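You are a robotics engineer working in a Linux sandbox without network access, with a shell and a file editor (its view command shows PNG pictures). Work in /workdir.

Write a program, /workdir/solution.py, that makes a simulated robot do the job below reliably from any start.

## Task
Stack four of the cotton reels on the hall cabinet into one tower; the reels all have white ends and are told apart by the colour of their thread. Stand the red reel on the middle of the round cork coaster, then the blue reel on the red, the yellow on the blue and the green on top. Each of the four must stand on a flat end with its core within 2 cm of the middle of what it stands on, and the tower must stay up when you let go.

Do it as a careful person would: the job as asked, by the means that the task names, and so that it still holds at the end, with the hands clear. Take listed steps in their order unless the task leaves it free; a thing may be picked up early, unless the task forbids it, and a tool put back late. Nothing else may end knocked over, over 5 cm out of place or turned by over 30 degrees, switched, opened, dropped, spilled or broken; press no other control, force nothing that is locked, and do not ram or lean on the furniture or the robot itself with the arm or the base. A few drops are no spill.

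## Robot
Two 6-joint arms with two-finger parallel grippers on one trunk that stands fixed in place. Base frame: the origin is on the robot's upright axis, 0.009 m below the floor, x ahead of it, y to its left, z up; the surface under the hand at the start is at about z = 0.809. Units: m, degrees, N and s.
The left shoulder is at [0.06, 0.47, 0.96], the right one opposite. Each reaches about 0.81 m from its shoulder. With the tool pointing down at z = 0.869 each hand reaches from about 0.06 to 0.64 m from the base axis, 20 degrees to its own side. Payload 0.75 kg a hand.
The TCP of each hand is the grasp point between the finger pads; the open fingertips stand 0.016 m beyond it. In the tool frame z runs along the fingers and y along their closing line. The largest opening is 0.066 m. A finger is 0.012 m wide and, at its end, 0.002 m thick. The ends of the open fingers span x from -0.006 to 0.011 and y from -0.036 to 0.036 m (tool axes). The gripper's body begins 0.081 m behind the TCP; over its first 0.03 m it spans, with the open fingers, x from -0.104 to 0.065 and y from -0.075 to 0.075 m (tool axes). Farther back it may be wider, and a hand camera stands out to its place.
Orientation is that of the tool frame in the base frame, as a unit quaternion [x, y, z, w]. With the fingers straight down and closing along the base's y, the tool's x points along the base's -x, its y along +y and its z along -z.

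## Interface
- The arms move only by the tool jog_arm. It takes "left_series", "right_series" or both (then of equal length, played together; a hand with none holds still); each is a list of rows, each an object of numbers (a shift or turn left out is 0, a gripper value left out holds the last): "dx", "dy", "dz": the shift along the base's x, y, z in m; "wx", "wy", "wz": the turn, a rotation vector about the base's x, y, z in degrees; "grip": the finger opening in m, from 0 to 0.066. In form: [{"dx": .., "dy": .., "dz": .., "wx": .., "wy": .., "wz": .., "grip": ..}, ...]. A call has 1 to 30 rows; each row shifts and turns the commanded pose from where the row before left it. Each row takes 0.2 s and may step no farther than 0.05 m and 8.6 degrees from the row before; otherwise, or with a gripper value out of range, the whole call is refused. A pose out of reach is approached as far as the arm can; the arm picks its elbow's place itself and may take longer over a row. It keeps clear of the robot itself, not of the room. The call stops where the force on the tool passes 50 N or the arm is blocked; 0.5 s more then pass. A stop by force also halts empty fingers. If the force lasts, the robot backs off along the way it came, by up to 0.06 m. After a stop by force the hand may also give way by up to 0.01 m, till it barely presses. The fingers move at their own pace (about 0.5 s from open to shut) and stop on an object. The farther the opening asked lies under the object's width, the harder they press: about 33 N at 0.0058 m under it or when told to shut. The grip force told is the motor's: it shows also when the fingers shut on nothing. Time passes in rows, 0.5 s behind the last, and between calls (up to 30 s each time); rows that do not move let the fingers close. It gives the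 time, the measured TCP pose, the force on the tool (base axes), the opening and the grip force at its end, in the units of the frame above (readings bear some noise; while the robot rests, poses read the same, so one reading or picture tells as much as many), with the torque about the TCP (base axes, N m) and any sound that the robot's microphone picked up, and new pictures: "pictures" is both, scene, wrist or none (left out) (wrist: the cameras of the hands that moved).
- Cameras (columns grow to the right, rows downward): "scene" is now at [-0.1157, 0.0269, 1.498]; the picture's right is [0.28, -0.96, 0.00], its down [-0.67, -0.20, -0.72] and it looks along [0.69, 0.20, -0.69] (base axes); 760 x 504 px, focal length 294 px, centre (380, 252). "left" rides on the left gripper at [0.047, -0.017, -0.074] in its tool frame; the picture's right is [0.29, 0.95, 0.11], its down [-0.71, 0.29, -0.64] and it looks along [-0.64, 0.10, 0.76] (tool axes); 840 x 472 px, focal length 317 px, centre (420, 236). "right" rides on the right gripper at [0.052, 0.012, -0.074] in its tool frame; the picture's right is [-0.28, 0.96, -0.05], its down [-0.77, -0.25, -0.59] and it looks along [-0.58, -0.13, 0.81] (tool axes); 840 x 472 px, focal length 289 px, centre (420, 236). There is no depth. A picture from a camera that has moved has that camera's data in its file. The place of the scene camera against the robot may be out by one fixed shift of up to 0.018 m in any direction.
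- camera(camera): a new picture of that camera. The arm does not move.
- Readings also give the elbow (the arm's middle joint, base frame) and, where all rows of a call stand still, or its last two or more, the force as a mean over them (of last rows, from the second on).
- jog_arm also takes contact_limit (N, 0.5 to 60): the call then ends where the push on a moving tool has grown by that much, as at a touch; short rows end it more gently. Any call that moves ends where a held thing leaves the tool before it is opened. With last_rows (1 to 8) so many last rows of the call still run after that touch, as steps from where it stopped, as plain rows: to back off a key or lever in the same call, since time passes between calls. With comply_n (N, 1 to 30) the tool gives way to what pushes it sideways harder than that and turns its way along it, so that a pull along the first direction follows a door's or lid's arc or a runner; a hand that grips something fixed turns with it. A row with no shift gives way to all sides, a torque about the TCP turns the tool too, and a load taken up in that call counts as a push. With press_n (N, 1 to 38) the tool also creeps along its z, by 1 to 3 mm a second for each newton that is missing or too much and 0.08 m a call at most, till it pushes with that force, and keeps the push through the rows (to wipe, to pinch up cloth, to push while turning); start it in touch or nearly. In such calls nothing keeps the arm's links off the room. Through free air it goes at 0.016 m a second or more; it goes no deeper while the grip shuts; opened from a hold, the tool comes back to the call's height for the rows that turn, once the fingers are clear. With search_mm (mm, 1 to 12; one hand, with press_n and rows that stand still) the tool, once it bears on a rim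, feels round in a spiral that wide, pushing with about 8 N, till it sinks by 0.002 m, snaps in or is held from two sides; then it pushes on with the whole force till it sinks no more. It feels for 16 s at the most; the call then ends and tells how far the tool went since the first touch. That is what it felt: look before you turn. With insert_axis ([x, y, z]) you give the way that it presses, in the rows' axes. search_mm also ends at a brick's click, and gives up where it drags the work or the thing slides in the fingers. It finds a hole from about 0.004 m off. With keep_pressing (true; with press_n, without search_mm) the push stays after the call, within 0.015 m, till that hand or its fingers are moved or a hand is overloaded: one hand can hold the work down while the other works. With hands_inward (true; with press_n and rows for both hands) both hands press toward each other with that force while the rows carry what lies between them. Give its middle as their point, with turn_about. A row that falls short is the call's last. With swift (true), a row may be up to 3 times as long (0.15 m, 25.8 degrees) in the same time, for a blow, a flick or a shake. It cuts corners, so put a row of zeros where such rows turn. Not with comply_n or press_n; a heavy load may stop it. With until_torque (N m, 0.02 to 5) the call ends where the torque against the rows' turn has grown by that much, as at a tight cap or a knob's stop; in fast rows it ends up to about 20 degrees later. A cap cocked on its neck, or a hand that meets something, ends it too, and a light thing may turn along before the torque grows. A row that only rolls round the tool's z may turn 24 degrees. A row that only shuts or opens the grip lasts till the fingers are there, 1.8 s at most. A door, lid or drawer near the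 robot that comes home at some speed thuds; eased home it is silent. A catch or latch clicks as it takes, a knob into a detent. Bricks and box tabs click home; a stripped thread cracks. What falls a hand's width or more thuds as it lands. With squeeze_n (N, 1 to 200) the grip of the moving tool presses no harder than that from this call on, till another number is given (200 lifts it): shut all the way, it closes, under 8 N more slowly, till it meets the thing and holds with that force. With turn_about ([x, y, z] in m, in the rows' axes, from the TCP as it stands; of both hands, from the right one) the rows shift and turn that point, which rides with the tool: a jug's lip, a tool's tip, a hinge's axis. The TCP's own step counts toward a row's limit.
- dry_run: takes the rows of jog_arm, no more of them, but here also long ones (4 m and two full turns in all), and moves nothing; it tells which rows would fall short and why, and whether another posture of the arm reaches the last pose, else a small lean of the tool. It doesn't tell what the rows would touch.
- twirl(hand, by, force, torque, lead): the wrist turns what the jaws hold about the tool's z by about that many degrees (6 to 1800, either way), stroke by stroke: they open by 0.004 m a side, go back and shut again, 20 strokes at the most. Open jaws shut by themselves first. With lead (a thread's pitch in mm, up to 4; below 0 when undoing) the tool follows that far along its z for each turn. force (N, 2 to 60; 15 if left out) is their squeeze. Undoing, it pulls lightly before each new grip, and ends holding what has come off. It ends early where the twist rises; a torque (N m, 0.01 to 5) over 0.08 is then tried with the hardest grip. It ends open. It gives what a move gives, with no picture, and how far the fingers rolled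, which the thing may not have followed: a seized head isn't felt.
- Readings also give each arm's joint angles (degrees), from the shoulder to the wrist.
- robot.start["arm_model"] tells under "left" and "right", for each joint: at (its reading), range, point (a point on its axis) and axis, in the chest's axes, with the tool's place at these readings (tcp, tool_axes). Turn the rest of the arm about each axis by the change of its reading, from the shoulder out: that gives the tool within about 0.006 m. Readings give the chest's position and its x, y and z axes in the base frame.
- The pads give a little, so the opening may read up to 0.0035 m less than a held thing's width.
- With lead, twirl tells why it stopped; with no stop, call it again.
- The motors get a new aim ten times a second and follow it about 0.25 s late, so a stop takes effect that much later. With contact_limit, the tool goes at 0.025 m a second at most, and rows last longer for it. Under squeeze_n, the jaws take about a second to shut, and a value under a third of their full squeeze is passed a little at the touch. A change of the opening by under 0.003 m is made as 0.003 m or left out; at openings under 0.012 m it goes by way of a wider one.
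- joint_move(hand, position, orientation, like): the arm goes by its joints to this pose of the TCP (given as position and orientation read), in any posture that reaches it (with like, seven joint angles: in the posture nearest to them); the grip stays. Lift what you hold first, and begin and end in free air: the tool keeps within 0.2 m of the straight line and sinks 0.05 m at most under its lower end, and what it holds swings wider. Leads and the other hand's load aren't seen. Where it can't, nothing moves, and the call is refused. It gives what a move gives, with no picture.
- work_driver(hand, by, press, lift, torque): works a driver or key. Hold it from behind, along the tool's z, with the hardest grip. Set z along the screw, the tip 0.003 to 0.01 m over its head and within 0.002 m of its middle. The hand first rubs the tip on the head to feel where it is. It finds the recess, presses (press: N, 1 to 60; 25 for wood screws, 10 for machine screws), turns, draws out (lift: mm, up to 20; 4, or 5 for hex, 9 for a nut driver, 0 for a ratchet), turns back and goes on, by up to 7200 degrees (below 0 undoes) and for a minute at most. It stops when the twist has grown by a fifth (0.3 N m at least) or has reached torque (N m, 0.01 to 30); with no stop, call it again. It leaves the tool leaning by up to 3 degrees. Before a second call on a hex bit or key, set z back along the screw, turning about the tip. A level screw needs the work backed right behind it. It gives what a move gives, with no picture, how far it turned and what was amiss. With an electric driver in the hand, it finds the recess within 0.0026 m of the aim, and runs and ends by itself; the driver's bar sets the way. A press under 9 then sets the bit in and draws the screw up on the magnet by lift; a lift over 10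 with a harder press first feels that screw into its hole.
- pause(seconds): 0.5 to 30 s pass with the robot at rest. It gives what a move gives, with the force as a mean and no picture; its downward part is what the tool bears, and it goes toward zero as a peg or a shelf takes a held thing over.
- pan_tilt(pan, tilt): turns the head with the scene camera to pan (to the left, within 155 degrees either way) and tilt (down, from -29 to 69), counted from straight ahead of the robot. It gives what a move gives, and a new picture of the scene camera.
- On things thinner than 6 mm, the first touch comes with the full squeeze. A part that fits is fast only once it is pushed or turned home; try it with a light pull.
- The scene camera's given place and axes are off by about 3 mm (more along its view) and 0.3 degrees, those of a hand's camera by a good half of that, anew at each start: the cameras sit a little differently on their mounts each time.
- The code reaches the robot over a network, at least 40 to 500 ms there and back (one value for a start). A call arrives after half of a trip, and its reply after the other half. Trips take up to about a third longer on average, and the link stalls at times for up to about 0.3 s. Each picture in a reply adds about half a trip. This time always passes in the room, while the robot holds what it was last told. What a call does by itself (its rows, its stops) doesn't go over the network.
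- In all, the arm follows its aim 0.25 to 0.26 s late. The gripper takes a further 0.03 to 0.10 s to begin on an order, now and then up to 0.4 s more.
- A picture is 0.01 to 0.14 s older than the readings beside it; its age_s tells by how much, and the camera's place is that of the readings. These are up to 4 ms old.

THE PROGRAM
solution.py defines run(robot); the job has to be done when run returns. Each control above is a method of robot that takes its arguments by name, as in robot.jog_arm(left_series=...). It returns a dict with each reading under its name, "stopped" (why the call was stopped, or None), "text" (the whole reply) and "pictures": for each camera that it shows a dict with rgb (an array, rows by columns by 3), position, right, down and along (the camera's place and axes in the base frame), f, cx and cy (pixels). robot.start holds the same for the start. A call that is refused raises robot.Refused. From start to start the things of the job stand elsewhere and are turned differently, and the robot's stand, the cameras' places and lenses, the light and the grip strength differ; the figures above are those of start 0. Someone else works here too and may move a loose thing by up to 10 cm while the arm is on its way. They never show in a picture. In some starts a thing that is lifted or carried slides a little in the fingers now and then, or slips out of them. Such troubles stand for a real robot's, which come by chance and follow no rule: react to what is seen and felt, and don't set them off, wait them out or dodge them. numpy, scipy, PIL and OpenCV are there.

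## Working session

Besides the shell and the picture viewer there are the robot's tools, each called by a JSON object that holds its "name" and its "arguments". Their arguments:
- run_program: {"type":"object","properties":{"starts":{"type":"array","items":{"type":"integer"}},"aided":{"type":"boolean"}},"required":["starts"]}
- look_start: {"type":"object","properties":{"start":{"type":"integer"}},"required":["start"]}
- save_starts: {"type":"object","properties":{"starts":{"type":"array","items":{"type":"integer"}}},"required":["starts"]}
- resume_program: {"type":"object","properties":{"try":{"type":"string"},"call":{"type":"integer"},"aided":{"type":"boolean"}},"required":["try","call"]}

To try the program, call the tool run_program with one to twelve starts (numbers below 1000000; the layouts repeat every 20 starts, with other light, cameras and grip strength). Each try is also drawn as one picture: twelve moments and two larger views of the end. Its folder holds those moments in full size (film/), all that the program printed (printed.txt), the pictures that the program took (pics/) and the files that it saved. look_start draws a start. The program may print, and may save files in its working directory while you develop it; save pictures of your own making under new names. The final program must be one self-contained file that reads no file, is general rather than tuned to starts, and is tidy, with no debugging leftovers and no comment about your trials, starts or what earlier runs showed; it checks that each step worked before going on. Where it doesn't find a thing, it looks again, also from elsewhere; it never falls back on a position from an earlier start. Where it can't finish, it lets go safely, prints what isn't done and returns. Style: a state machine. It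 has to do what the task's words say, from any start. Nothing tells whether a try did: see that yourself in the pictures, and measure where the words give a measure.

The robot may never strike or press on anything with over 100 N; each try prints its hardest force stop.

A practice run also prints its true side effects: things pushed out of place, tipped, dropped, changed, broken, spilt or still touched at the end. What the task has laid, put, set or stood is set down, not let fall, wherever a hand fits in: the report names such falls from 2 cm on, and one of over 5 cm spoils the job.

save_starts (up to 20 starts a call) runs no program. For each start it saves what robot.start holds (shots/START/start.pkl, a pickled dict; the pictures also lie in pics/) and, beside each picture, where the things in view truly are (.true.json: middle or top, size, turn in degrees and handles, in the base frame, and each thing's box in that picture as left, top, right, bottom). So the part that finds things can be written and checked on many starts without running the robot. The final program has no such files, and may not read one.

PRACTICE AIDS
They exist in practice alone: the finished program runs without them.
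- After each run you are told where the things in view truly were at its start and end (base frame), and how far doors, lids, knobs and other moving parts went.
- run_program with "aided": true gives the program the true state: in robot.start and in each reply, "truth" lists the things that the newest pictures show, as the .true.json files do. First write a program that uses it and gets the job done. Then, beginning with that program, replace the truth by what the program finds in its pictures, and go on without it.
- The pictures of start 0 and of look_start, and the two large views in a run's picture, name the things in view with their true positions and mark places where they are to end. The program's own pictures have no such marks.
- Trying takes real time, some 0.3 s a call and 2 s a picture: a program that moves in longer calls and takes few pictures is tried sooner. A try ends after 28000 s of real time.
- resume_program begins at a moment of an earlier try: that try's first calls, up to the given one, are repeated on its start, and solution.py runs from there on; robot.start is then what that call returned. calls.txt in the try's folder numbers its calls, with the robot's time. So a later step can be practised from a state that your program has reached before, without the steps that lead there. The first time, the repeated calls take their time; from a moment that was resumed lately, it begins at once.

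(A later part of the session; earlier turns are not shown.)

```bash
cd /workdir && cat dev/p3_job.py
```

```text
# ---------------------------------------------------------------- the state machine

class State(Enum):
    SURVEY = auto()     # map the top with the scene camera, choose the next reel
    SEARCH = auto()     # something is missing: look from elsewhere
    PLAN = auto()       # choose the hand, the grasp and the goal
    SIGHT = auto()      # find the reel with the hand camera
    GRASP = auto()      # close in on it and shut the fingers
    LIFT = auto()
    CARRY = auto()      # bring it over its goal and find that with the hand camera
    REFIND = auto()     # the goal is not where it was: map again, reel in hand
    STACK = auto()      # lower it by sight onto the coaster or the tower
    PUT_DOWN = auto()   # or lower it onto a free spot
    RELEASE = auto()
    CHECK = auto()      # see that it stands as it should
    WITHDRAW = auto()   # rise straight up, clear of it
    RECOVER = auto()
    GIVE_UP = auto()
    DONE = auto()


class Job:
    """Each state is a method of the same name that returns the next state."""

    # Head pan and tilt, and how far aside the hands wait, for repeated surveys.
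    LOOKS = ((0, 48, 0.73), (12, 54, 0.85), (-12, 42, 0.45))
    MAX_SETBACKS, MAX_PLANS = 20, 45

    def __init__(self, robot):
        self.robot = robot
        self.arms = [Arm(robot, side) for side in HANDS]
        self.stacked = 0        # reels that were set on the tower and seen to stand there
        self.setbacks = self.plans = self.looks = self.refinds = 0
        self.doubted = []       # reels of the map that a hand camera did not confirm
        self.map = self.planner = self.move = self.drop = None
        self.loose = {}         # colour: reel on the map
        self.reel = None        # the reel being moved, on the map
        self.seen = None        # the same reel as the hand camera last saw it
        self.held = None        # the same reel in the tool frame
        self.held_up = None     # the direction in the tool frame that was up at the grasp
        self.rest = None        # the point on which it is to rest, in the arm's frame

    def run(self):
        state = State.SURVEY
        while state is not State.DONE:
            try:
                state = getattr(self, state.name.lower())()
            except (Setback, self.robot.Refused) as trouble:
                print(f"{state.name}: {trouble}")
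                self.setbacks += 1
                if state is State.GIVE_UP:
                    return
                state = State.RECOVER if self.setbacks < self.MAX_SETBACKS + 3 else State.GIVE_UP

    # ---- looking and deciding

    def survey(self):
        pan, tilt, aside = self.LOOKS[self.looks]
        for arm in sorted(self.arms, key=lambda a: a is not self.arm):
            arm.park(aside)
        self.draw_map(pan, tilt)
        if len(self.map.tower) < self.stacked or self.missing():
            return State.SEARCH
        return self.choose_reel()

    def draw_map(self, pan, tilt):
        picture = self.robot.pan_tilt(pan=pan, tilt=tilt)["pictures"]["scene"]
        self.map = Map(View(picture, far=True))
        self.loose = {}
        for colour, candidates in self.map.candidates.items():
            likely = [reel for reel in candidates if self.doubts_about(reel) < 2]
            if likely:
                self.loose[colour] = likely[0]

    def doubts_about(self, reel):
        return sum(r.colour == reel.colour and norm(r.centre - reel.centre) < 0.012
                   for r in self.doubted)

    def missing(self):
        """The name of a thing that is needed now but is not on the map."""
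        if self.map.coaster is None:
            return "coaster"
        count = len(self.map.tower)
        if count <= self.stacked and count < len(ORDER) and ORDER[count] not in self.loose:
            return ORDER[count]
        return None

    def search(self):
        self.looks = (self.looks + 1) % len(self.LOOKS)
        if self.looks:
            return State.SURVEY
        for arm in self.arms:
            if self.missing():
                self.sweep(arm)
        if self.missing():
            print(f"Could not find: {self.missing()}")
            return State.GIVE_UP
        return self.choose_reel()

    def sweep(self, arm):
        """Pass a hand camera over the top until nothing is missing."""
        self.arm = arm
        for x, aside in ((0.38, 0.6), (0.26, 0.3), (0.38, 0.3), (0.38, 0.0), (0.26, 0.0)):
            place = np.array([x, aside * arm.shoulder[1], ROUGH_HEIGHT + COASTER_THICKNESS])
            arm.go(place + 0.2 * UP, tool_axes(0, 10), look=True)
            if self.missing() == "coaster":
                coaster = find_coaster(arm.view, place + [0.06, 0, 0] + level_grid(0.1, 0.005))
                if coaster is not None:
                    self.map.find_tower(self.map.view, coaster - flat(arm.offset))
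            else:
                anywhere = Reel(self.missing(), Map.MIDDLE + HALF * UP + arm.offset, UP)
                reel = search_reel(arm.view, anywhere, 0.6)
                if reel is not None and reel.score > GOOD_FIT:
                    self.loose[reel.colour] = reel.moved(-arm.offset)
            if not self.missing():
                break
        arm.park()

    def choose_reel(self):
        """The next reel in the order, unless another one is in its way."""
        self.looks = 0
        tower = self.map.tower
        self.stacked = min(self.stacked, len(tower))
        if self.stacked == len(ORDER):
            print("Done: the tower stands on the coaster, " + ", ".join(ORDER) + ".")
            return State.DONE
        in_the_way = [reel for reel in self.loose.values()
                      if norm(flat(reel.centre - self.map.coaster)) < 0.04]
        if len(tower) > self.stacked:
            self.reel = tower[-1]
        elif in_the_way and not tower:
            self.reel = in_the_way[-1]
        else:
            self.reel = self.loose[ORDER[self.stacked]]
        return State.PLAN

    def make_planner(self):
        reels = self.map.tower + list(self.loose.values())
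        others = [reel for reel in reels if reel.colour != self.reel.colour]
        self.planner = Planner(self.map, self.reel, others, self.stacked)

    def plan(self):
        self.plans += 1
        if self.setbacks >= self.MAX_SETBACKS or self.plans > self.MAX_PLANS:
            return State.GIVE_UP
        self.make_planner()
        self.move = self.planner.plan(self.arms, self.reel.colour == ORDER[self.stacked])
        if self.move is None:
            self.doubted.append(self.reel)
            raise Setback(f"no clear way to move the {self.reel.colour} reel")
        if self.move.arm is not self.arm:
            self.arm.park()
            self.arm = self.move.arm
        return State.SIGHT

    def travel(self, position, axes):
        """Go over whatever is in the way, come down to a pose and take a picture there."""
        arm = self.arm
        height = self.planner.travel_height(arm.position - arm.offset, position - arm.offset)
        height = max(height + (arm.offset[2] if arm.calibrated else 0.02), position[2] + 0.012)
        if norm(flat(position - arm.position)) > 0.02 or angle(arm.axes[:, 1], axes[:, 1]) > 8:
            arm.rise_to(height)
            arm.go(flat(position) + height * UP, axes, speed=0.15 if self.held is None else 0.1)
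        arm.go(position, axes, speed=0.06, look=True)

    # ---- picking up

    def sight(self):
        arm, grasp = self.arm, self.move.grasp
        if abs(arm.opening - grasp.opening) > 0.004:
            arm.grip(grasp.opening)
        expected = self.reel.moved(arm.offset)
        for lookout in ([0.02, 0, -0.11], [0.07, 0, -0.17]):
            self.travel(grasp.position + arm.offset + grasp.axes @ lookout, grasp.axes)
            seen = search_reel(arm.view, expected, 0.12)
            if seen is not None:
                break
        else:
            self.doubted.append(self.reel)
            raise Setback(f"the {self.reel.colour} reel is not where the map has it")
        self.seen = arm.level_on(seen)
        drift = self.seen.centre - expected.centre
        if norm(drift) > (0.02 if arm.calibrated else 0.032) and not self.doubts_about(self.reel):
            self.doubted.append(self.reel)
            raise Setback(f"the {self.reel.colour} reel has moved")
        arm.offset, arm.calibrated = arm.offset + drift, True
        turned = abs(self.seen.axis @ self.reel.axis) < np.cos(np.radians(10))
        self.reel = self.seen.moved(-arm.offset)
        return State.PLAN if turned or norm(drift) > 0.012 else State.GRASP

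    def grasp(self):
        arm, axes = self.arm, self.move.grasp.axes
        for back in (0.055, 0.025, 0.008):
            axes = self.squared_up(axes)
            miss = grasp_point(self.seen, axes) - back * axes[:, 2] - arm.position
            arm.go(arm.position + miss, axes if back > 0.01 else None, speed=0.05, look=True)
            self.see_standing(level=back > 0.04)
        for attempt in range(5):
            miss = grasp_point(self.seen, axes) - arm.position
            if norm(flat(miss)) < 0.002 + 0.0007 * attempt and -0.002 < miss[2] < 0.004:
                break
            arm.nudge(miss, look=True)
            self.see_standing()
        else:
            raise Setback(f"the fingers did not come round the {self.reel.colour} reel")
        arm.offset[2] = self.seen.centre[2] - self.reel.centre[2]
        self.held = self.seen.moved(-arm.position).moved(0, arm.axes.T)
        self.held_up, self.refinds = UP @ arm.axes, 0
        arm.grip(0.0)
        self.check_grip()
        return State.LIFT

    def squared_up(self, axes):
        """Turn a grasp so that it closes straight across or along a lying reel."""
        if self.seen.upright:
            return axes
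        along = unit(flat(self.seen.axis))
        across = np.cross(UP, along)
        nearest = max((along, across, -along, -across), key=lambda line: line @ axes[:, 1])
        return turn_between(axes[:, 1], nearest) @ axes

    def see_standing(self, level=False):
        """Follow the reel that the hand is closing in on."""
        view = self.arm.view
        if abs(unit(self.seen.centre - view.place) @ self.seen.axis) > 0.93:
            return      # seen end on, it shows no thread
        reel = fit_reel(view, self.seen, 0.004, 2 if self.seen.upright else 5)
        if reel.score < max(FAIR_FIT, 0.6 * self.seen.score):
            reel = search_reel(view, self.seen, 0.012)
        if reel is None or norm(reel.centre - self.seen.centre) > 0.012:
            raise Setback(f"the {self.reel.colour} reel has moved")
        self.seen = self.arm.level_on(reel) if level else reel

    def holds(self):
        return 1.4 * THREAD_RADIUS < self.arm.opening < 1.3 * REEL_HEIGHT

    def check_grip(self):
        if not self.holds():
            raise Setback(f"the {self.reel.colour} reel is not in the fingers")

    def see_held(self):
        """Measure anew how the reel sits in the fingers, for it may have slid."""
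        self.check_grip()
        arm = self.arm
        reel = track_held_reel(arm.view, self.held.moved(arm.position, arm.axes), arm.axes[:, 1])
        if reel.score < 0.75 * FAIR_FIT:
            raise Setback(f"the {reel.colour} reel cannot be made out in the fingers")
        self.held = reel.moved(-arm.position).moved(0, arm.axes.T)
        self.seen = reel

    def lift(self):
        self.arm.rise_to(self.arm.position[2] + 0.045, look=True)
        self.see_held()
        return State.CARRY

    # ---- setting down

    def held_top(self):
        """The direction in the tool frame that is to point up when the reel is set down."""
        return self.held.axis if self.move.stand else self.held_up

    def over_rest(self, gap, axes):
        """The place of the TCP at which the held reel hangs this far over its rest."""
        height = gap + depth_below(axes @ self.held.axis)
        return self.rest + height * UP - axes @ self.held.centre

    def righted(self, axes):
        """The tool axes nearest to these at which the held reel is upright."""
        axis = axes @ self.held.axis
        return turn_between(axis * np.sign(axis[2]), UP) @ axes

    def carry(self):
        arm, move = self.arm, self.move
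        self.drop = self.planner.release(arm, self.held.centre, self.held_top(), move.goal,
                                         0 if move.to_tower else SAFE_LEAN + 5)
        if self.drop is None:
            raise Setback(f"the {self.reel.colour} reel sits badly in the fingers")
        self.rest = move.goal + arm.offset
        if not move.to_tower:
            self.travel(self.over_rest(0.03, self.drop.axes), self.drop.axes)
            return State.PUT_DOWN
        axes = self.righted(self.drop.axes)
        self.travel(self.over_rest(0.008, axes) - 0.05 * axes[:, 2], axes)
        self.see_held()
        expected, within = self.rest, 0.05 if self.refinds else 0.025
        if self.stacked:
            support = search_reel(arm.view, self.support(), within, self.seen)
            if support is None or angle(support.axis, UP) > 12:
                return State.REFIND
            sight = arm.level_on(support).centre + HALF * UP - arm.view.place
            # The height is the mean of what is seen here and of what was seen at the grasp.
            drop = (expected - arm.view.place)[2]
            drop += np.clip((sight[2] - drop) / 2, -0.004, 0.004)
            self.rest = arm.view.place + sight * drop / sight[2]
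        elif not self.see_rest(within):
            return State.REFIND
        if norm(self.rest - expected) > 0.025:
            arm.offset += self.rest - expected
            return State.CARRY
        return State.STACK

    def support(self):
        return Reel(ORDER[self.stacked - 1], self.rest - HALF * UP, UP)

    def see_rest(self, within=0.012):
        """Find the coaster or the tower's top again; False if it is not there."""
        view = self.arm.view
        if self.stacked:
            support = fit_reel(view, self.support(), 0.003, 1, self.seen, known=UP)
            rest = support.centre + HALF * UP if support.score > 0.75 * FAIR_FIT else None
        else:
            rest = find_coaster(view, self.rest + level_grid(within, 0.005), self.seen)
        if rest is None or norm(rest - self.rest) > within:
            return False
        self.rest = rest
        return True

    def refind(self):
        arm, old_goal = self.arm, self.move.goal
        self.refinds += 1
        if self.refinds > 3:
            raise Setback("the hand camera does not find the place for the reel")
        away = unit(flat(arm.shoulder - old_goal)) * (0.14 + 0.06 * self.refinds)
        height = self.planner.travel_height(old_goal, old_goal + away)
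        self.travel(flat(old_goal + away) + height * UP + arm.offset, arm.axes)
        clutter = self.planner.ground
        self.draw_map(*self.LOOKS[self.refinds - 1][:2])
        self.map.clutter = clutter      # the new picture has the arm in it
        if self.map.coaster is None or len(self.map.tower) < self.stacked:
            return State.REFIND
        self.make_planner()
        self.move.goal = self.planner.tower_top()
        return State.CARRY

    def stack(self):
        arm = self.arm
        for attempt in range(4):
            if attempt:
                arm.rise_to(self.over_rest(0.035, arm.axes)[2])
            axes = self.righted(arm.axes)
            arm.go(self.over_rest(0.022, axes), axes, speed=0.04, look=True)
            borne = min(arm.lead, -0.004) - 0.007   # a lead that free air does not give
            for step in range(10):
                self.see_held()
                if not self.see_rest():
                    return State.REFIND
                miss = self.over_rest(0, arm.axes) - arm.position
                gap, aside = -miss[2], norm(flat(miss))
                if angle(self.righted(arm.axes)[:, 2], arm.axes[:, 2]) > 5 + attempt:
                    break
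                down = gap < 0.001 or arm.lead < borne
                if gap < 0.0045 and aside < (0.003 if down else 0.002) + 0.0002 * (step + attempt):
                    if not down:
                        self.touch_down(gap, 0.001 if self.stacked else 0.002)
                    if self.sits_well():
                        return State.RELEASE
                    break
                if down:
                    self.rest = self.rest + UP * np.clip(gap / 2, 0, 0.003)
                    break
                sink = min(0.55 * gap, gap - 0.003 - 0.5 * aside)
                arm.nudge(flat(miss) - max(sink, 0.0005 if gap > 0.003 else 0) * UP, look=True)
        raise Setback(f"the {self.reel.colour} reel could not be lined up")

    def touch_down(self, gap, doubt):
        """Lower by a gap that is known within some doubt; stop where the hand is borne."""
        arm, start, asked = self.arm, self.arm.position[2], 0.0
        step = max(gap - doubt, 0.001)
        while step > 0.0004:
            arm.nudge(-step * UP, speed=0.012)
            asked += step
            sunk = start - arm.position[2]
            if asked - sunk > (0.003 if sunk > gap - 2 * doubt else 0.009):
                return
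            step = min(gap + doubt - sunk, 0.002)

    def sits_well(self):
        self.arm.look()
        self.see_held()
        if not self.see_rest():
            return False
        miss = self.over_rest(0, self.arm.axes) - self.arm.position
        return norm(flat(miss)) < (0.0045 if self.stacked else 0.008) and miss[2] > -0.004

    def put_down(self):
        self.see_held()
        self.arm.go(self.over_rest(0.012, self.arm.axes), speed=0.04)
        self.touch_down(self.arm.position[2] - self.over_rest(0, self.arm.axes)[2], 0.009)
        return State.RELEASE

    def release(self):
        arm = self.arm
        arm.nudge(np.zeros(3), lead=max(arm.lead, 0.008))   # else the hand sinks as it opens
        arm.grip(REEL_HEIGHT + 0.008)
        self.held = None
        arm.grip(self.drop.opening)
        if arm.opening < REEL_HEIGHT + 0.008:
            raise Setback("the fingers did not open")
        return State.CHECK if self.move.to_tower else State.WITHDRAW

    def check(self):
        arm, colour = self.arm, self.reel.colour
        arm.look()
        self.seen = fit_reel(arm.view, Reel(colour, self.rest + HALF * UP, UP), 0.004, 2, known=UP)
        if self.seen.score < FAIR_FIT or not self.see_rest():
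            raise Setback(f"the {colour} reel does not stand where it was set")
        aside = norm(flat(self.seen.centre - self.rest))
        if aside > (0.007 if self.stacked else 0.011):
            raise Setback(f"the {colour} reel stands {1000 * aside:.0f} mm off the middle")
        print(f"The {colour} reel stands, {1000 * aside:.0f} mm from the middle.")
        self.stacked += 1
        return State.WITHDRAW

    def withdraw(self):
        self.arm.rise_to(self.arm.position[2] + 0.035)
        return State.SURVEY

    # ---- when things go wrong

    def recover(self):
        """Get clear. A reel that is still in the fingers goes down on a free spot."""
        arm = self.arm
        arm.look()
        if self.held is None or not self.holds():
            self.held = None
            if arm.opening > REEL_HEIGHT:
                arm.grip(max(arm.opening, NARROW + 0.008))
            return State.WITHDRAW
        if self.setbacks <= self.MAX_SETBACKS:
            spots = self.planner.free_spots(arm.position - arm.offset)
            for stand, spot in product((True, False), spots):
                self.move = Plan(arm, self.move.grasp, spot, False, stand)
                if self.planner.release(arm, self.held.centre, self.held_top(), spot, SAFE_LEAN):
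                    return State.CARRY
        return State.GIVE_UP

    def give_up(self):
        print("Not done: not stacked are " + ", ".join(ORDER[self.stacked:]) + ".")
        arm = self.arm
        if self.held is not None and self.holds():      # back to where it came from
            axes = self.move.grasp.axes
            self.rest = self.reel.centre - depth_below(self.reel.axis) * UP + arm.offset
            self.travel(self.over_rest(0.012, axes), axes)
            self.touch_down(0.012, 0.009)
            arm.grip(self.move.grasp.opening)
        for arm in sorted(self.arms, key=lambda a: a is not self.arm):
            arm.park()
        return State.DONE


def run(robot):
    Job(robot).run()
```

```bash
cd /workdir && cat dev/hook.py dev/lib.py dev/e.py dev/build.sh dev/moves.py
```

```text
# ======== development recorder
import pickle as _pk, time as _tm, traceback as _tb
_LOG=[];_EV=[];_TR=[];_print=print
def print(*a): _TR.append(f'#{len(_LOG)-1} >> '+' '.join(map(str,a)));_print(*a)
def _mm(v): return '['+' '.join('%.1f'%(1e3*x) for x in v)+']'
class _Rec:
    def __init__(s,r): s._r=r;s.start=r.start;s.Refused=r.Refused;s.keep('start',{},r.start)
    def keep(s,n,k,o):
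        c={a:b for a,b in o.items() if a not in('pictures','text')}
        c['pictures']={m:{a:(b if a!='rgb' else cv2.imencode('.png',b)[1]) for a,b in p.items()} for m,p in (o.get('pictures') or {}).items()}
        _LOG.append((n,k,c))
    def __getattr__(s,n):
        def f(**k):
            o=getattr(s._r,n)(**k);s.keep(n,k,o);return o
        return f
def _true(p,name='cotton reel'):
    T=[t for t in _LOG[-1][2].get('truth') or [] if t['name']==name]
    if not T: return None
    return min(T,key=lambda t:norm(np.array(t['centre'])-p))
def _err(p,name='cotton reel'):
    t=_true(p,name)
    return '' if t is None else f' err {_mm(p-t["centre"])} tilt {t["tilt"]}'
def _wrap(name,show):
    f=getattr(Job,name)
    def g(s,*a,**k):
        r=f(s,*a,**k)
        try: _TR.append(f'#{len(_LOG)-1} {name}: {show(s,r)}')
        except AttributeError: pass
        return r
    setattr(Job,name,g)
def _rl(r): return f'{r.colour} {_mm(r.centre)} s{r.score:.2f} lean {angle(r.axis,UP):.1f}'
def _ps(a,p): return f'pitch {np.degrees(np.arctan2(-p.axes[2,0],-p.axes[2,2])):.0f} swivel {np.degrees(np.arctan2(-p.axes[0,1],p.axes[1,1]))-a.heading(p.position):.0f} open {p.opening} cost {p.cost:.1f}'
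_wrap('draw_map',lambda s,r:f'coaster {None if s.map.coaster is None else _mm(s.map.coaster)} tower {[round(float(t.score),2) for t in s.map.tower]} '+'; '.join(_rl(x) for x in s.loose.values()))
_wrap('plan',lambda s,r:f'{r.name} {s.reel.colour} {s.arm.side} {_ps(s.arm,s.move.grasp)} tower {s.move.to_tower} stand {s.move.stand}')
_wrap('sight',lambda s,r:f'{r.name} {_rl(s.seen)} offset {_mm(s.arm.offset)} tilt {angle(s.arm.tilt[:,2],UP):.1f}'+_err(s.seen.centre))
_wrap('see_standing',lambda s,r:f'tool {_mm(s.arm.to_tool(s.seen.centre))} s{s.seen.score:.2f} lean {angle(s.seen.axis,UP):.1f} lead {1e3*s.arm.lead:.0f}'+_err(s.seen.centre))
_wrap('see_held',lambda s,r:f'tool {_mm(s.held.centre)} s{s.seen.score:.2f} lean {angle(s.seen.axis,UP):.1f} w {s.arm.opening} lead {1e3*s.arm.lead:.0f}'+_err(s.seen.centre))
_wrap('see_rest',lambda s,r:f'{r} miss {_mm(s.rest+HALF*UP-s.seen.centre)}'+(_err(s.rest-HALF*UP) if s.stacked else _err(s.rest-.003*UP,'coaster')))
_wrap('carry',lambda s,r:f'{r.name} {_ps(s.arm,s.drop)} rest-goal {_mm(s.rest-s.move.goal-s.arm.offset)}')
_wrap('touch_down',lambda s,r:f'lead {1e3*s.arm.lead:.1f}')
for _n in('stack','refind','recover','search','grasp','release'): _wrap(_n,lambda s,r:r.name)
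def _tap(name):
    f=globals()[name]
    def g(view,*a,**k):
        r=f(view,*a,**k);d=lambda x:vars(x).copy() if isinstance(x,Reel) else x
        _EV.append(dict(fn=name,by=_tb.extract_stack()[-2].name,call=len(_LOG)-1,place=view.place.copy(),axes=view.axes.copy(),a=[d(x) for x in a],k={n:d(x) for n,x in k.items()},r=d(r)));return r
    globals()[name]=g
for _n in('fit_reel','search_reel','find_coaster'): _tap(_n)
def run(robot):
    try: Job(_Rec(robot)).run()
    finally:
        _pk.dump((_LOG,_EV),open('log.pkl','wb'));open('trace.txt','w').write('\n'.join(_TR)+'\n')
import sys,pickle,numpy as np,cv2
sys.path.insert(0,'/workdir')
src=''.join(open(f'/workdir/dev/{p}.py').read() for p in('p0_head','p1_vision','p2_arm','p3_job'))
exec(compile(src,'/workdir/dev/_all.py','exec'))
open('/workdir/dev/_all.py','w').write(src)
np.set_printoptions(precision=4,suppress=True,linewidth=170)
def load(run): return pickle.load(open(f'/workdir/runs/{run}/log.pkl','rb'))
def pic(LOG,i,cam=None):
    P=LOG[i][2]['pictures']; cam=cam or list(P)[0]
    p=dict(P[cam]); p['rgb']=cv2.imdecode(p['rgb'],1); return p
def evview(LOG,e):
    i=e['call']
    while not LOG[i][2]['pictures']: i-=1
    cam=list(LOG[i][2]['pictures'])[0]
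    v=View(pic(LOG,i),far=cam=='scene'); v.place=e['place'];v.axes=e['axes'];return v
def R(d): return Reel(**d) if isinstance(d,dict) else d
def draw(im,v,r,col,k=1,o=(0,0)):
    px,_=outline(v,r.centre[None],r.axis[None])
    for p in px[0]: cv2.circle(im,tuple(np.round((p+.5-o)*k).astype(int)),2,col,-1)
def save(n,im): cv2.imwrite(f'/tmp/{n}.png',np.ascontiguousarray(im[...,::-1]))
def show(run,c,size=150,k=2,fns=('fit_reel','search_reel'),full=False):
    LOG,EV=load(run) if isinstance(run,str) else run
    es=[e for e in EV if e['call']==c and e['by']!='search_reel'];v=evview(LOG,es[0]);im=pic(LOG,c)['rgb']
    rs=[R(e['r']) for e in es if e['fn'] in fns and e['r']]
    if full: o=np.zeros(2,int);k=1;im=im.copy()
    else:
        o=np.clip(np.mean([v.project(r.centre) for r in rs],0)-size/2,0,[840-size,472-size]).astype(int)
        im=cv2.resize(im[o[1]:o[1]+size,o[0]:o[0]+size],None,fx=k,fy=k,interpolation=cv2.INTER_CUBIC)
        im=(255*(im/255.)**.65).astype(np.uint8)
    for e in es:
        v.place,v.axes=e['place'],e['axes']
        if e['fn']=='find_coaster':
            p=e['r'] if e['r'] is not None else e['a'][0]
            for q in v.project(p+COASTER_RADIUS*RING): cv2.circle(im,tuple(np.round((q+.5-o)*k).astype(int)),1,(0,255,0) if e['r'] is not None else (255,0,0),-1)
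        elif e['r']:
            r=R(e['r'])
            for q in outline(v,r.centre[None],r.axis[None])[0][0]: cv2.circle(im,tuple(np.round((q+.5-o)*k).astype(int)),1,(255,0,255),-1)
    return im
import glob,os
def runs(pat='*'): return sorted(os.path.basename(os.path.dirname(f)) for f in glob.glob(f'/workdir/runs/{pat}/trace.txt'))
def true(LOG,c,p,name='cotton reel',within=.03):
    T=[t for t in LOG[c][2].get('truth') or [] if t['name']==name]
    if not T: return None
    t=min(T,key=lambda t:norm(np.array(t['centre'])-p))
    return t if norm(np.array(t['centre'])-p)<within else None
def side(LOG,c): return 'left' if 'left_series' in LOG[c][1] else 'right'
def tcp(LOG,c):
    s=side(LOG,c);o=LOG[c][2];return np.array(o[s+'_position']),Rotation.from_quat(o[s+'_orientation']).as_matrix()
def sview(s):
    p=dict(s['pic']);p['rgb']=cv2.imdecode(p['rgb'],1);v=View(p);v.place,v.axes=s['place'],s['axes'];return v
def dataset(*kinds): return [s for s in pickle.load(open('/workdir/dev/set.pkl','rb')) if s['kind'] in kinds]
import re
def sub(f,a,b):
    s=open(f).read(); assert s.count(a)==1,(f,a,s.count(a)); open(f,'w').write(s.replace(a,b))
H,V,A,J=('/workdir/dev/'+n+'.py' for n in('p0_head','p1_vision','p2_arm','p3_job'))
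def cut(f,a,b,new):
    s=open(f).read();i=s.index(a);j=s.index(b,i);open(f,'w').write(s[:i]+new+s[j:])
#!/bin/bash
# build.sh [dev]  -> solution.py from the parts; "dev" appends the recorder
cd /workdir; cat dev/p0_head.py dev/p1_vision.py dev/p2_arm.py dev/p3_job.py > solution.py
[ "$1" = dev ] && cat dev/hook.py >> solution.py
python -c "import solution"
import sys;sys.path.insert(0,'/workdir/dev')
from lib import *
for a in sys.argv[1:]:
    run,c0,c1=a.split(':');LOG,EV=load(run);print(run);p0=tcp(LOG,int(c0))[0]
    for c in range(int(c0),int(c1)+1):
        n,k,o=LOG[c]
        if n!='jog_arm': continue
        s=side(LOG,c);rows=k[s+'_series'];d=[sum(r.get(q,0) for r in rows) for q in('dx','dy','dz')]
        f=lambda v:' '.join('%6.1f'%x for x in v)
        print(c,'cmd',f(1e3*np.array(d)),'| pos',f(1e3*(tcp(LOG,c)[0]-p0)),'| F',f(o[s+'_ft_force']),'w',o[s+'_gripper_width'])
```

{"name": "run_program", "arguments": {"starts": [9,10,12,15,16,17,19,13], "aided": true}}

```text
start 9: the program ran to its end; ended at 352 s after 146 calls; force stops 0; side effects: none; picture: runs/010_start9/film.png
truly, at the start (base frame, m): cotton reel middle [0.342, -0.1, 0.811], turned 114.0 degrees; coaster middle [0.452, 0.074, 0.799], turned 98.0 degrees; cotton reel middle [0.486, -0.066, 0.811], turned 179.0 degrees; cotton reel middle [0.322, 0.205, 0.811], turned 58.0 degrees; cotton reel middle [0.508, 0.228, 0.811], turned -125.0 degrees; cotton reel middle [0.305, 0.295, 0.811], turned 91.0 degrees; meter key middle [0.297, 0.361, 0.805], turned 85.0 degrees; jar lid middle [0.455, 0.512, 0.887], turned 177.0 degrees; preserve jar middle [0.455, 0.512, 0.838], turned 177.0 degrees; key bowl middle [0.403, -0.275, 0.811], turned 85.0 degrees
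truly, at the end (base frame, m): cotton reel middle [0.452, 0.073, 0.817], turned 133.0 degrees; coaster middle [0.452, 0.074, 0.799], turned 98.0 degrees; cotton reel middle [0.454, 0.074, 0.847], turned -169.0 degrees; cotton reel middle [0.455, 0.074, 0.877], turned 102.0 degrees; cotton reel middle [0.455, 0.073, 0.907], turned -158.0 degrees; cotton reel middle [0.305, 0.295, 0.811], turned 91.0 degrees; meter key middle [0.297, 0.361, 0.805], turned 85.0 degrees; key bowl middle [0.403, -0.275, 0.811], turned 85.0 degrees; jar lid middle [0.455, 0.512, 0.887], turned 177.0 degrees; preserve jar middle [0.455, 0.512, 0.838], turned 177.0 degrees; room thermostat dial middle [0.537, -0.371, 1.326], turned to 60.0 degrees (shut 0.0, open 240.0)
truly, parts that move: room thermostat dial turns from 0 (shut) to 240 (open) degrees: 60 at the start, 60 to 60 on the way, 60 at the end; top hall cabinet drawer slides from 0 (shut) to 208 (open) mm: 0 at the start, 0 to 0 on the way, 0 at the end; right hall cabinet door turns from 0 (shut) to 108 (open) degrees: 0 at the start, 0 to 0 on the way, 0 at the end
The red reel stands, 4 mm from the middle.
The blue reel stands, 3 mm from the middle.
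The yellow reel stands, 1 mm from the middle.
CHECK: the green reel does not stand where it was set
The green reel stands, 1 mm from the middle.
Done: the tower stands on the coaster, red, blue, yellow, green.

start 10: the program ran to its end; ended at 394 s after 190 calls; force stops 0; side effects: none; picture: runs/010_start10/film.png
truly, at the start (base frame, m): cotton reel middle [0.337, -0.052, 0.809], turned -118.0 degrees; coaster middle [0.418, 0.1, 0.797], turned 90.0 degrees; cotton reel middle [0.512, 0.064, 0.809], turned 146.0 degrees; cotton reel middle [0.278, 0.124, 0.809], turned -175.0 degrees; cotton reel middle [0.467, 0.23, 0.809], turned 2.0 degrees; cotton reel middle [0.316, 0.317, 0.809], turned 94.0 degrees; meter key middle [0.269, 0.423, 0.803], turned 163.0 degrees; key bowl middle [0.456, -0.245, 0.809], turned 107.0 degrees; top hall cabinet drawer middle [0.352, 0.099, 0.629], slid to 0.0 (shut 0.0, open 0.208)
truly, at the end (base frame, m): cotton reel middle [0.418, 0.101, 0.814], turned -103.0 degrees; coaster middle [0.419, 0.1, 0.796], turned 90.0 degrees; cotton reel middle [0.421, 0.1, 0.844], turned 111.0 degrees; cotton reel middle [0.421, 0.101, 0.874], turned -163.0 degrees; cotton reel middle [0.423, 0.098, 0.904], turned -13.0 degrees; cotton reel middle [0.316, 0.317, 0.809], turned 94.0 degrees; meter key middle [0.269, 0.423, 0.803], turned 163.0 degrees; key bowl middle [0.456, -0.245, 0.809], turned 107.0 degrees; room thermostat dial middle [0.578, -0.338, 1.324], turned to 60.0 degrees (shut 0.0, open 240.0)
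truly, parts that move: top hall cabinet drawer slides from 0 (shut) to 208 (open) mm: 0 at the start, 0 to 0 on the way, 0 at the end; room thermostat dial turns from 0 (shut) to 240 (open) degrees: 60 at the start, 60 to 60 on the way, 60 at the end; right hall cabinet door turns from 0 (shut) to 108 (open) degrees: 0 at the start, 0 to 0 on the way, 0 at the end; middle hall cabinet drawer slides from 0 (shut) to 208 (open) mm: 0 at the start, 0 to 0 on the way, 0 at the end
The red reel stands, 0 mm from the middle.
The blue reel stands, 3 mm from the middle.
REFIND: the hand camera does not find the place for the reel
CHECK: the yellow reel does not stand where it was set
The yellow reel stands, 1 mm from the middle.
The green reel stands, 4 mm from the middle.
Done: the tower stands on the coaster, red, blue, yellow, green.

start 12: the program ran to its end; ended at 294 s after 116 calls; force stops 0; side effects: none; picture: runs/010_start12/film.png
truly, at the start (base frame, m): cotton reel middle [0.311, -0.142, 0.811], turned -164.0 degrees; coaster middle [0.443, 0.036, 0.799], turned -61.0 degrees; cotton reel middle [0.453, -0.093, 0.811], turned 5.0 degrees; cotton reel middle [0.338, 0.166, 0.811], turned -99.0 degrees; cotton reel middle [0.442, 0.24, 0.811], turned 24.0 degrees; cotton reel middle [0.35, 0.257, 0.811], turned 87.0 degrees; meter key middle [0.427, 0.372, 0.805], turned 159.0 degrees; key bowl middle [0.436, -0.244, 0.811], turned 65.0 degrees; ale can middle [0.522, 0.429, 0.854], turned -66.0 degrees; top hall cabinet drawer middle [0.36, 0.036, 0.632], slid to 0.0 (shut 0.0, open 0.208)
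truly, at the end (base frame, m): cotton reel middle [0.442, 0.032, 0.817], turned -147.0 degrees; coaster middle [0.444, 0.036, 0.799], turned -61.0 degrees; cotton reel middle [0.444, 0.033, 0.847], turned -15.0 degrees; cotton reel middle [0.447, 0.031, 0.877], turned -132.0 degrees; cotton reel middle [0.446, 0.032, 0.907], turned 8.0 degrees; cotton reel middle [0.35, 0.257, 0.811], turned 87.0 degrees; meter key middle [0.427, 0.372, 0.805], turned 159.0 degrees; ale can middle [0.522, 0.429, 0.854], turned -66.0 degrees; key bowl middle [0.436, -0.244, 0.811], turned 65.0 degrees; room thermostat dial middle [0.532, -0.424, 1.326], turned to 60.0 degrees (shut 0.0, open 240.0)
truly, parts that move: top hall cabinet drawer slides from 0 (shut) to 208 (open) mm: 0 at the start, 0 to 0 on the way, 0 at the end; room thermostat dial turns from 0 (shut) to 240 (open) degrees: 60 at the start, 60 to 60 on the way, 60 at the end; right hall cabinet door turns from 0 (shut) to 108 (open) degrees: 0 at the start, 0 to 0 on the way, 0 at the end; left hall cabinet door turns from 0 (shut) to 108 (open) degrees: 0 at the start, 0 to 0 on the way, 0 at the end
The red reel stands, 3 mm from the middle.
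The blue reel stands, 5 mm from the middle.
The yellow reel stands, 4 mm from the middle.
The green reel stands, 0 mm from the middle.
Done: the tower stands on the coaster, red, blue, yellow, green.

start 15: the program ran to its end; ended at 246 s after 110 calls; force stops 0; side effects: none; picture: runs/010_start15/film.png
truly, at the start (base frame, m): cotton reel middle [0.341, -0.086, 0.821], turned 80.0 degrees; coaster middle [0.539, 0.042, 0.809], turned -51.0 degrees; cotton reel middle [0.401, 0.032, 0.821], turned 86.0 degrees; cotton reel middle [0.355, 0.175, 0.821], turned 107.0 degrees; cotton reel middle [0.469, 0.243, 0.821], turned 36.0 degrees; cotton reel middle [0.386, 0.271, 0.821], turned 84.0 degrees; meter key middle [0.431, 0.327, 0.815], turned 64.0 degrees; key bowl middle [0.456, -0.288, 0.821], turned 93.0 degrees; ball sleeve middle [0.574, 0.383, 0.874], turned 57.0 degrees; top hall cabinet drawer middle [0.387, 0.05, 0.642], slid to 0.0 (shut 0.0, open 0.208)
truly, at the end (base frame, m): cotton reel middle [0.536, 0.046, 0.827], turned 86.0 degrees; coaster middle [0.539, 0.042, 0.809], turned -51.0 degrees; cotton reel middle [0.534, 0.047, 0.857], turned 96.0 degrees; cotton reel middle [0.532, 0.048, 0.887], turned 78.0 degrees; cotton reel middle [0.532, 0.049, 0.917], turned 5.0 degrees; cotton reel middle [0.386, 0.271, 0.821], turned 84.0 degrees; meter key middle [0.431, 0.327, 0.815], turned 64.0 degrees; ball sleeve middle [0.574, 0.383, 0.874], turned 57.0 degrees; key bowl middle [0.456, -0.288, 0.821], turned 93.0 degrees; room thermostat dial middle [0.539, -0.418, 1.336], turned to 60.0 degrees (shut 0.0, open 240.0)
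truly, parts that move: top hall cabinet drawer slides from 0 (shut) to 208 (open) mm: 0 at the start, 0 to 0 on the way, 0 at the end; room thermostat dial turns from 0 (shut) to 240 (open) degrees: 60 at the start, 60 to 60 on the way, 60 at the end; right hall cabinet door turns from 0 (shut) to 108 (open) degrees: 0 at the start, 0 to 0 on the way, 0 at the end; middle hall cabinet drawer slides from 0 (shut) to 208 (open) mm: 0 at the start, 0 to 0 on the way, 0 at the end; left hall cabinet door turns from 0 (shut) to 108 (open) degrees: 0 at the start, 0 to 0 on the way, 0 at the end
The red reel stands, 1 mm from the middle.
The blue reel stands, 2 mm from the middle.
The yellow reel stands, 2 mm from the middle.
The green reel stands, 1 mm from the middle.
Done: the tower stands on the coaster, red, blue, yellow, green.

start 16: the program ran to its end; ended at 308 s after 124 calls; force stops 0; side effects: none; picture: runs/010_start16/film.png
truly, at the start (base frame, m): cotton reel middle [0.379, -0.123, 0.81], turned 44.0 degrees; coaster middle [0.493, 0.04, 0.798], turned 89.0 degrees; cotton reel middle [0.535, -0.046, 0.81], turned 136.0 degrees; cotton reel middle [0.364, 0.061, 0.81], turned -72.0 degrees; cotton reel middle [0.454, 0.192, 0.81], turned 128.0 degrees; cotton reel middle [0.421, 0.262, 0.81], turned 89.0 degrees; key bowl middle [0.471, -0.21, 0.81], turned 34.0 degrees; meter key middle [0.408, 0.339, 0.804], turned 110.0 degrees; top hall cabinet drawer middle [0.438, 0.042, 0.631], slid to 0.0 (shut 0.0, open 0.208)
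truly, at the end (base frame, m): cotton reel middle [0.498, 0.042, 0.816], turned 60.0 degrees; coaster middle [0.496, 0.04, 0.798], turned 88.0 degrees; cotton reel middle [0.497, 0.041, 0.846], turned 129.0 degrees; cotton reel middle [0.498, 0.041, 0.876], turned -61.0 degrees; cotton reel middle [0.499, 0.04, 0.906], turned 150.0 degrees; cotton reel middle [0.421, 0.262, 0.81], turned 89.0 degrees; meter key middle [0.408, 0.339, 0.804], turned 110.0 degrees; key bowl middle [0.471, -0.21, 0.81], turned 34.0 degrees; room thermostat dial middle [0.625, -0.413, 1.325], turned to 60.0 degrees (shut 0.0, open 240.0)
truly, parts that move: top hall cabinet drawer slides from 0 (shut) to 208 (open) mm: 0 at the start, 0 to 0 on the way, 0 at the end; room thermostat dial turns from 0 (shut) to 240 (open) degrees: 60 at the start, 60 to 60 on the way, 60 at the end; right hall cabinet door turns from 0 (shut) to 108 (open) degrees: 0 at the start, 0 to 0 on the way, 0 at the end; middle hall cabinet drawer slides from 0 (shut) to 208 (open) mm: 0 at the start, 0 to 0 on the way, 0 at the end
The red reel stands, 1 mm from the middle.
The blue reel stands, 2 mm from the middle.
The yellow reel stands, 1 mm from the middle.
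The green reel stands, 2 mm from the middle.
Done: the tower stands on the coaster, red, blue, yellow, green.

start 17: the program ran to its end; ended at 246 s after 117 calls; force stops 0; side effects: none; picture: runs/010_start17/film.png
truly, at the start (base frame, m): cotton reel middle [0.311, -0.118, 0.82], turned -2.0 degrees; coaster middle [0.453, 0.03, 0.808], turned -130.0 degrees; cotton reel middle [0.389, -0.078, 0.82], turned 64.0 degrees; cotton reel middle [0.337, 0.168, 0.82], turned 94.0 degrees; cotton reel middle [0.43, 0.216, 0.82], turned -123.0 degrees; cotton reel middle [0.332, 0.259, 0.82], turned 92.0 degrees; meter key middle [0.359, 0.418, 0.814], turned 70.0 degrees; key bowl middle [0.445, -0.318, 0.82], turned 111.0 degrees; jar lid middle [0.486, 0.474, 0.896], turned -107.0 degrees; preserve jar middle [0.486, 0.474, 0.847], turned -107.0 degrees; top hall cabinet drawer middle [0.361, 0.04, 0.641], slid to 0.0 (shut 0.0, open 0.208)
truly, at the end (base frame, m): cotton reel middle [0.452, 0.032, 0.826], turned -6.0 degrees; coaster middle [0.453, 0.031, 0.808], turned -130.0 degrees; cotton reel middle [0.45, 0.032, 0.856], turned 66.0 degrees; cotton reel middle [0.451, 0.03, 0.886], turned 108.0 degrees; cotton reel middle [0.451, 0.031, 0.916], turned -140.0 degrees; cotton reel middle [0.332, 0.259, 0.82], turned 92.0 degrees; jar lid middle [0.486, 0.474, 0.896], turned -107.0 degrees; meter key middle [0.359, 0.418, 0.814], turned 70.0 degrees; key bowl middle [0.445, -0.318, 0.82], turned 111.0 degrees; preserve jar middle [0.486, 0.474, 0.847], turned -107.0 degrees; room thermostat dial middle [0.573, -0.404, 1.335], turned to 60.0 degrees (shut 0.0, open 240.0)
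truly, parts that move: top hall cabinet drawer slides from 0 (shut) to 208 (open) mm: 0 at the start, 0 to 0 on the way, 0 at the end; room thermostat dial turns from 0 (shut) to 240 (open) degrees: 60 at the start, 60 to 60 on the way, 60 at the end; right hall cabinet door turns from 0 (shut) to 108 (open) degrees: 0 at the start, 0 to 0 on the way, 0 at the end
The red reel stands, 2 mm from the middle.
The blue reel stands, 2 mm from the middle.
The yellow reel stands, 2 mm from the middle.
The green reel stands, 2 mm from the middle.
Done: the tower stands on the coaster, red, blue, yellow, green.

start 19: the program ran to its end; ended at 248 s after 127 calls; force stops 0; side effects: none; picture: runs/010_start19/film.png
truly, at the start (base frame, m): cotton reel middle [0.309, -0.127, 0.824], turned -100.0 degrees; coaster middle [0.493, 0.021, 0.812], turned 58.0 degrees; cotton reel middle [0.375, -0.055, 0.824], turned -106.0 degrees; cotton reel middle [0.287, 0.098, 0.824], turned -97.0 degrees; cotton reel middle [0.403, 0.18, 0.824], turned 134.0 degrees; cotton reel middle [0.314, 0.25, 0.824], turned 89.0 degrees; key bowl middle [0.426, -0.219, 0.824], turned 120.0 degrees; meter key middle [0.34, 0.416, 0.818], turned 95.0 degrees; top hall cabinet drawer middle [0.334, 0.03, 0.645], slid to 0.0 (shut 0.0, open 0.208); jar lid middle [0.501, 0.458, 0.9], turned -144.0 degrees; preserve jar middle [0.501, 0.458, 0.851], turned -144.0 degrees
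truly, at the end (base frame, m): cotton reel middle [0.495, 0.022, 0.83], turned -94.0 degrees; coaster middle [0.493, 0.021, 0.812], turned 58.0 degrees; cotton reel middle [0.499, 0.02, 0.86], turned -93.0 degrees; cotton reel middle [0.5, 0.02, 0.89], turned -131.0 degrees; cotton reel middle [0.5, 0.021, 0.92], turned 112.0 degrees; cotton reel middle [0.314, 0.25, 0.824], turned 89.0 degrees; jar lid middle [0.501, 0.458, 0.9], turned -144.0 degrees; meter key middle [0.34, 0.416, 0.818], turned 95.0 degrees; preserve jar middle [0.501, 0.458, 0.851], turned -144.0 degrees; key bowl middle [0.426, -0.219, 0.824], turned 120.0 degrees; room thermostat dial middle [0.526, -0.423, 1.339], turned to 60.0 degrees (shut 0.0, open 240.0)
truly, parts that move: top hall cabinet drawer slides from 0 (shut) to 208 (open) mm: 0 at the start, 0 to 0 on the way, 0 at the end; room thermostat dial turns from 0 (shut) to 240 (open) degrees: 60 at the start, 60 to 60 on the way, 60 at the end; right hall cabinet door turns from 0 (shut) to 108 (open) degrees: 0 at the start, 0 to 0 on the way, 0 at the end
SIGHT: the red reel has moved
The red reel stands, 3 mm from the middle.
The blue reel stands, 6 mm from the middle.
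The yellow reel stands, 2 mm from the middle.
The green reel stands, 1 mm from the middle.
Done: the tower stands on the coaster, red, blue, yellow, green.

start 13: the program ran to its end; ended at 228 s after 113 calls; force stops 0; side effects: none; picture: runs/010_start13/film.png
truly, at the start (base frame, m): cotton reel middle [0.314, -0.064, 0.821], turned 47.0 degrees; coaster middle [0.478, 0.085, 0.809], turned 154.0 degrees; cotton reel middle [0.511, -0.036, 0.821], turned 80.0 degrees; cotton reel middle [0.348, 0.111, 0.821], turned 74.0 degrees; cotton reel middle [0.496, 0.289, 0.821], turned -105.0 degrees; key bowl middle [0.42, -0.149, 0.821], turned 115.0 degrees; cotton reel middle [0.358, 0.316, 0.821], turned 93.0 degrees; meter key middle [0.321, 0.404, 0.815], turned 84.0 degrees; ginger beer can middle [0.519, 0.452, 0.863], turned 36.0 degrees; top hall cabinet drawer middle [0.392, 0.098, 0.642], slid to 0.0 (shut 0.0, open 0.208)
truly, at the end (base frame, m): cotton reel middle [0.478, 0.087, 0.827], turned 69.0 degrees; coaster middle [0.478, 0.085, 0.809], turned 154.0 degrees; cotton reel middle [0.48, 0.086, 0.857], turned 102.0 degrees; cotton reel middle [0.477, 0.086, 0.887], turned 84.0 degrees; cotton reel middle [0.476, 0.087, 0.917], turned -126.0 degrees; cotton reel middle [0.358, 0.316, 0.821], turned 93.0 degrees; meter key middle [0.321, 0.404, 0.815], turned 84.0 degrees; ginger beer can middle [0.519, 0.452, 0.863], turned 36.0 degrees; key bowl middle [0.42, -0.149, 0.821], turned 115.0 degrees; room thermostat dial middle [0.614, -0.341, 1.336], turned to 60.0 degrees (shut 0.0, open 240.0)
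truly, parts that move: top hall cabinet drawer slides from 0 (shut) to 208 (open) mm: 0 at the start, 0 to 0 on the way, 0 at the end; room thermostat dial turns from 0 (shut) to 240 (open) degrees: 60 at the start, 60 to 60 on the way, 60 at the end; right hall cabinet door turns from 0 (shut) to 108 (open) degrees: 0 at the start, 0 to 0 on the way, 0 at the end; middle hall cabinet drawer slides from 0 (shut) to 208 (open) mm: 0 at the start, 0 to 0 on the way, 0 at the end
The red reel stands, 2 mm from the middle.
The blue reel stands, 2 mm from the middle.
The yellow reel stands, 3 mm from the middle.
The green reel stands, 1 mm from the middle.
Done: the tower stands on the coaster, red, blue, yellow, green.
```

```bash
cd /workdir && grep -n -B22 -A6 "CHECK: the" runs/010_start9/trace.txt | cut -c1-200; echo ------; grep -n -B6 -A6 "has moved" runs/010_start19/trace.txt | cut -c1-260
```

```text
86-#91 sight: GRASP green [515.6 224.9 813.4] s0.54 lean 0.0 offset [14.2 6.6 -1.6] tilt 5.1 err [7.6 -3.1 2.4] tilt 0
87-#92 see_standing: tool [6.4 3.0 61.0] s0.53 lean 0.0 lead -5 err [6.4 -1.2 3.9] tilt 0
88-#93 see_standing: tool [7.5 0.2 33.3] s0.60 lean 0.7 lead -5 err [6.0 -0.6 4.2] tilt 0
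89-#94 see_standing: tool [6.8 -0.8 16.1] s0.60 lean 0.5 lead -5 err [6.3 -0.3 4.5] tilt 0
90-#95 see_standing: tool [7.6 0.8 9.1] s0.52 lean 0.4 lead -5 err [5.9 0.1 4.5] tilt 0
91-#96 grasp: LIFT
92-#97 see_held: tool [8.0 0.4 8.4] s0.51 lean 0.6 w 0.0265 lead 18 err [5.2 1.1 3.4] tilt 1
93-#100 see_held: tool [8.0 0.2 8.4] s0.52 lean 1.1 w 0.0265 lead -2 err [0.5 3.2 -4.0] tilt 1
94-#100 carry: STACK pitch 41 swivel 0 open 0.066 cost 1.2 rest-goal [-10.2 8.2 -4.0]
95-#101 see_held: tool [8.1 0.6 8.4] s0.50 lean 0.2 w 0.0265 lead -3 err [1.6 2.9 -4.4] tilt 1
96-#101 see_rest: True miss [3.1 0.3 -22.1] err [-2.3 5.2 0.5] tilt 0
97-#102 see_held: tool [8.0 0.4 8.4] s0.50 lean 0.2 w 0.0265 lead -5 err [0.6 3.0 -4.0] tilt 1
98-#102 see_rest: True miss [0.0 3.3 -12.5] err [-2.4 6.3 0.5] tilt 0
99-#103 see_held: tool [8.2 0.2 8.5] s0.50 lean 0.4 w 0.0265 lead -8 err [0.9 2.5 -4.4] tilt 1
100-#103 see_rest: True miss [-1.7 1.8 -8.0] err [-2.7 6.3 0.5] tilt 0
101-#104 see_held: tool [8.2 0.4 8.5] s0.51 lean 0.3 w 0.0265 lead -6 err [1.0 2.6 -4.3] tilt 1
102-#104 see_rest: True miss [-0.4 0.2 -3.1] err [-3.4 6.8 0.5] tilt 0
103-#107 touch_down: lead -6.4
104-#108 see_held: tool [8.4 0.3 8.6] s0.51 lean 0.2 w 0.0265 lead -6 err [0.9 2.7 -4.2] tilt 1
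105-#108 see_rest: True miss [-1.3 0.7 2.7] err [-4.4 7.4 0.5] tilt 0
106-#108 stack: RELEASE
107-#111 release: CHECK
108:#112 >> CHECK: the green reel does not stand where it was set
109-#114 recover: WITHDRAW
110-#118 draw_map: coaster [444.0 64.8 806.0] tower [0.7, 0.59, 0.5, 0.56] 
111-#118 plan: SIGHT green left pitch 25 swivel -15 open 0.066 cost 0.4 tower True stand True
112-#120 sight: PLAN green [449.6 84.6 901.2] s0.51 lean 0.0 offset [4.1 15.3 -9.8] tilt 3.4 err [-1.4 5.6 -5.8] tilt 0
113-#120 plan: SIGHT green left pitch 25 swivel -15 open 0.066 cost 0.4 tower True stand True
114-#121 sight: GRASP green [449.3 83.7 900.4] s0.47 lean 0.0 offset [3.8 14.4 -10.6] tilt 3.2 err [-1.7 4.7 -6.6] tilt 0
------
1-#4 draw_map: coaster [512.6 27.3 806.0] tower [] red [328.7 -123.2 815.0] s0.78 lean 0.0; blue [396.2 -50.3 815.0] s0.75 lean 0.0; yellow [306.9 105.1 815.0] s0.70 lean 0.0; green [424.8 188.3 815.0] s0.67 lean 0.0
2-#4 plan: SIGHT red left pitch 35 swivel 15 open 0.066 cost 0.5 tower True stand True
3:#6 >> SIGHT: the red reel has moved
4-#8 recover: WITHDRAW
5-#12 draw_map: coaster [512.6 27.3 806.0] tower [] red [328.7 -122.9 815.0] s0.79 lean 0.0; blue [396.1 -49.9 815.0] s0.73 lean 0.0; yellow [305.5 105.5 815.0] s0.71 lean 0.0; green [424.1 188.2 815.0] s0.67 lean 0.0
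6-#12 plan: SIGHT red left pitch 35 swivel 15 open 0.066 cost 0.5 tower True stand True
7-#14 sight: PLAN red [300.7 -137.5 826.0] s0.83 lean 0.0 offset [-28.0 -14.6 11.0] tilt 2.7 err [-8.3 -10.5 2.0] tilt 0
8-#14 plan: SIGHT red left pitch 35 swivel 15 open 0.066 cost 0.5 tower True stand True
9-#17 sight: GRASP red [301.1 -138.0 824.4] s0.83 lean 0.0 offset [-27.6 -15.2 9.4] tilt 3.2 err [-7.9 -11.0 0.4] tilt 0
```

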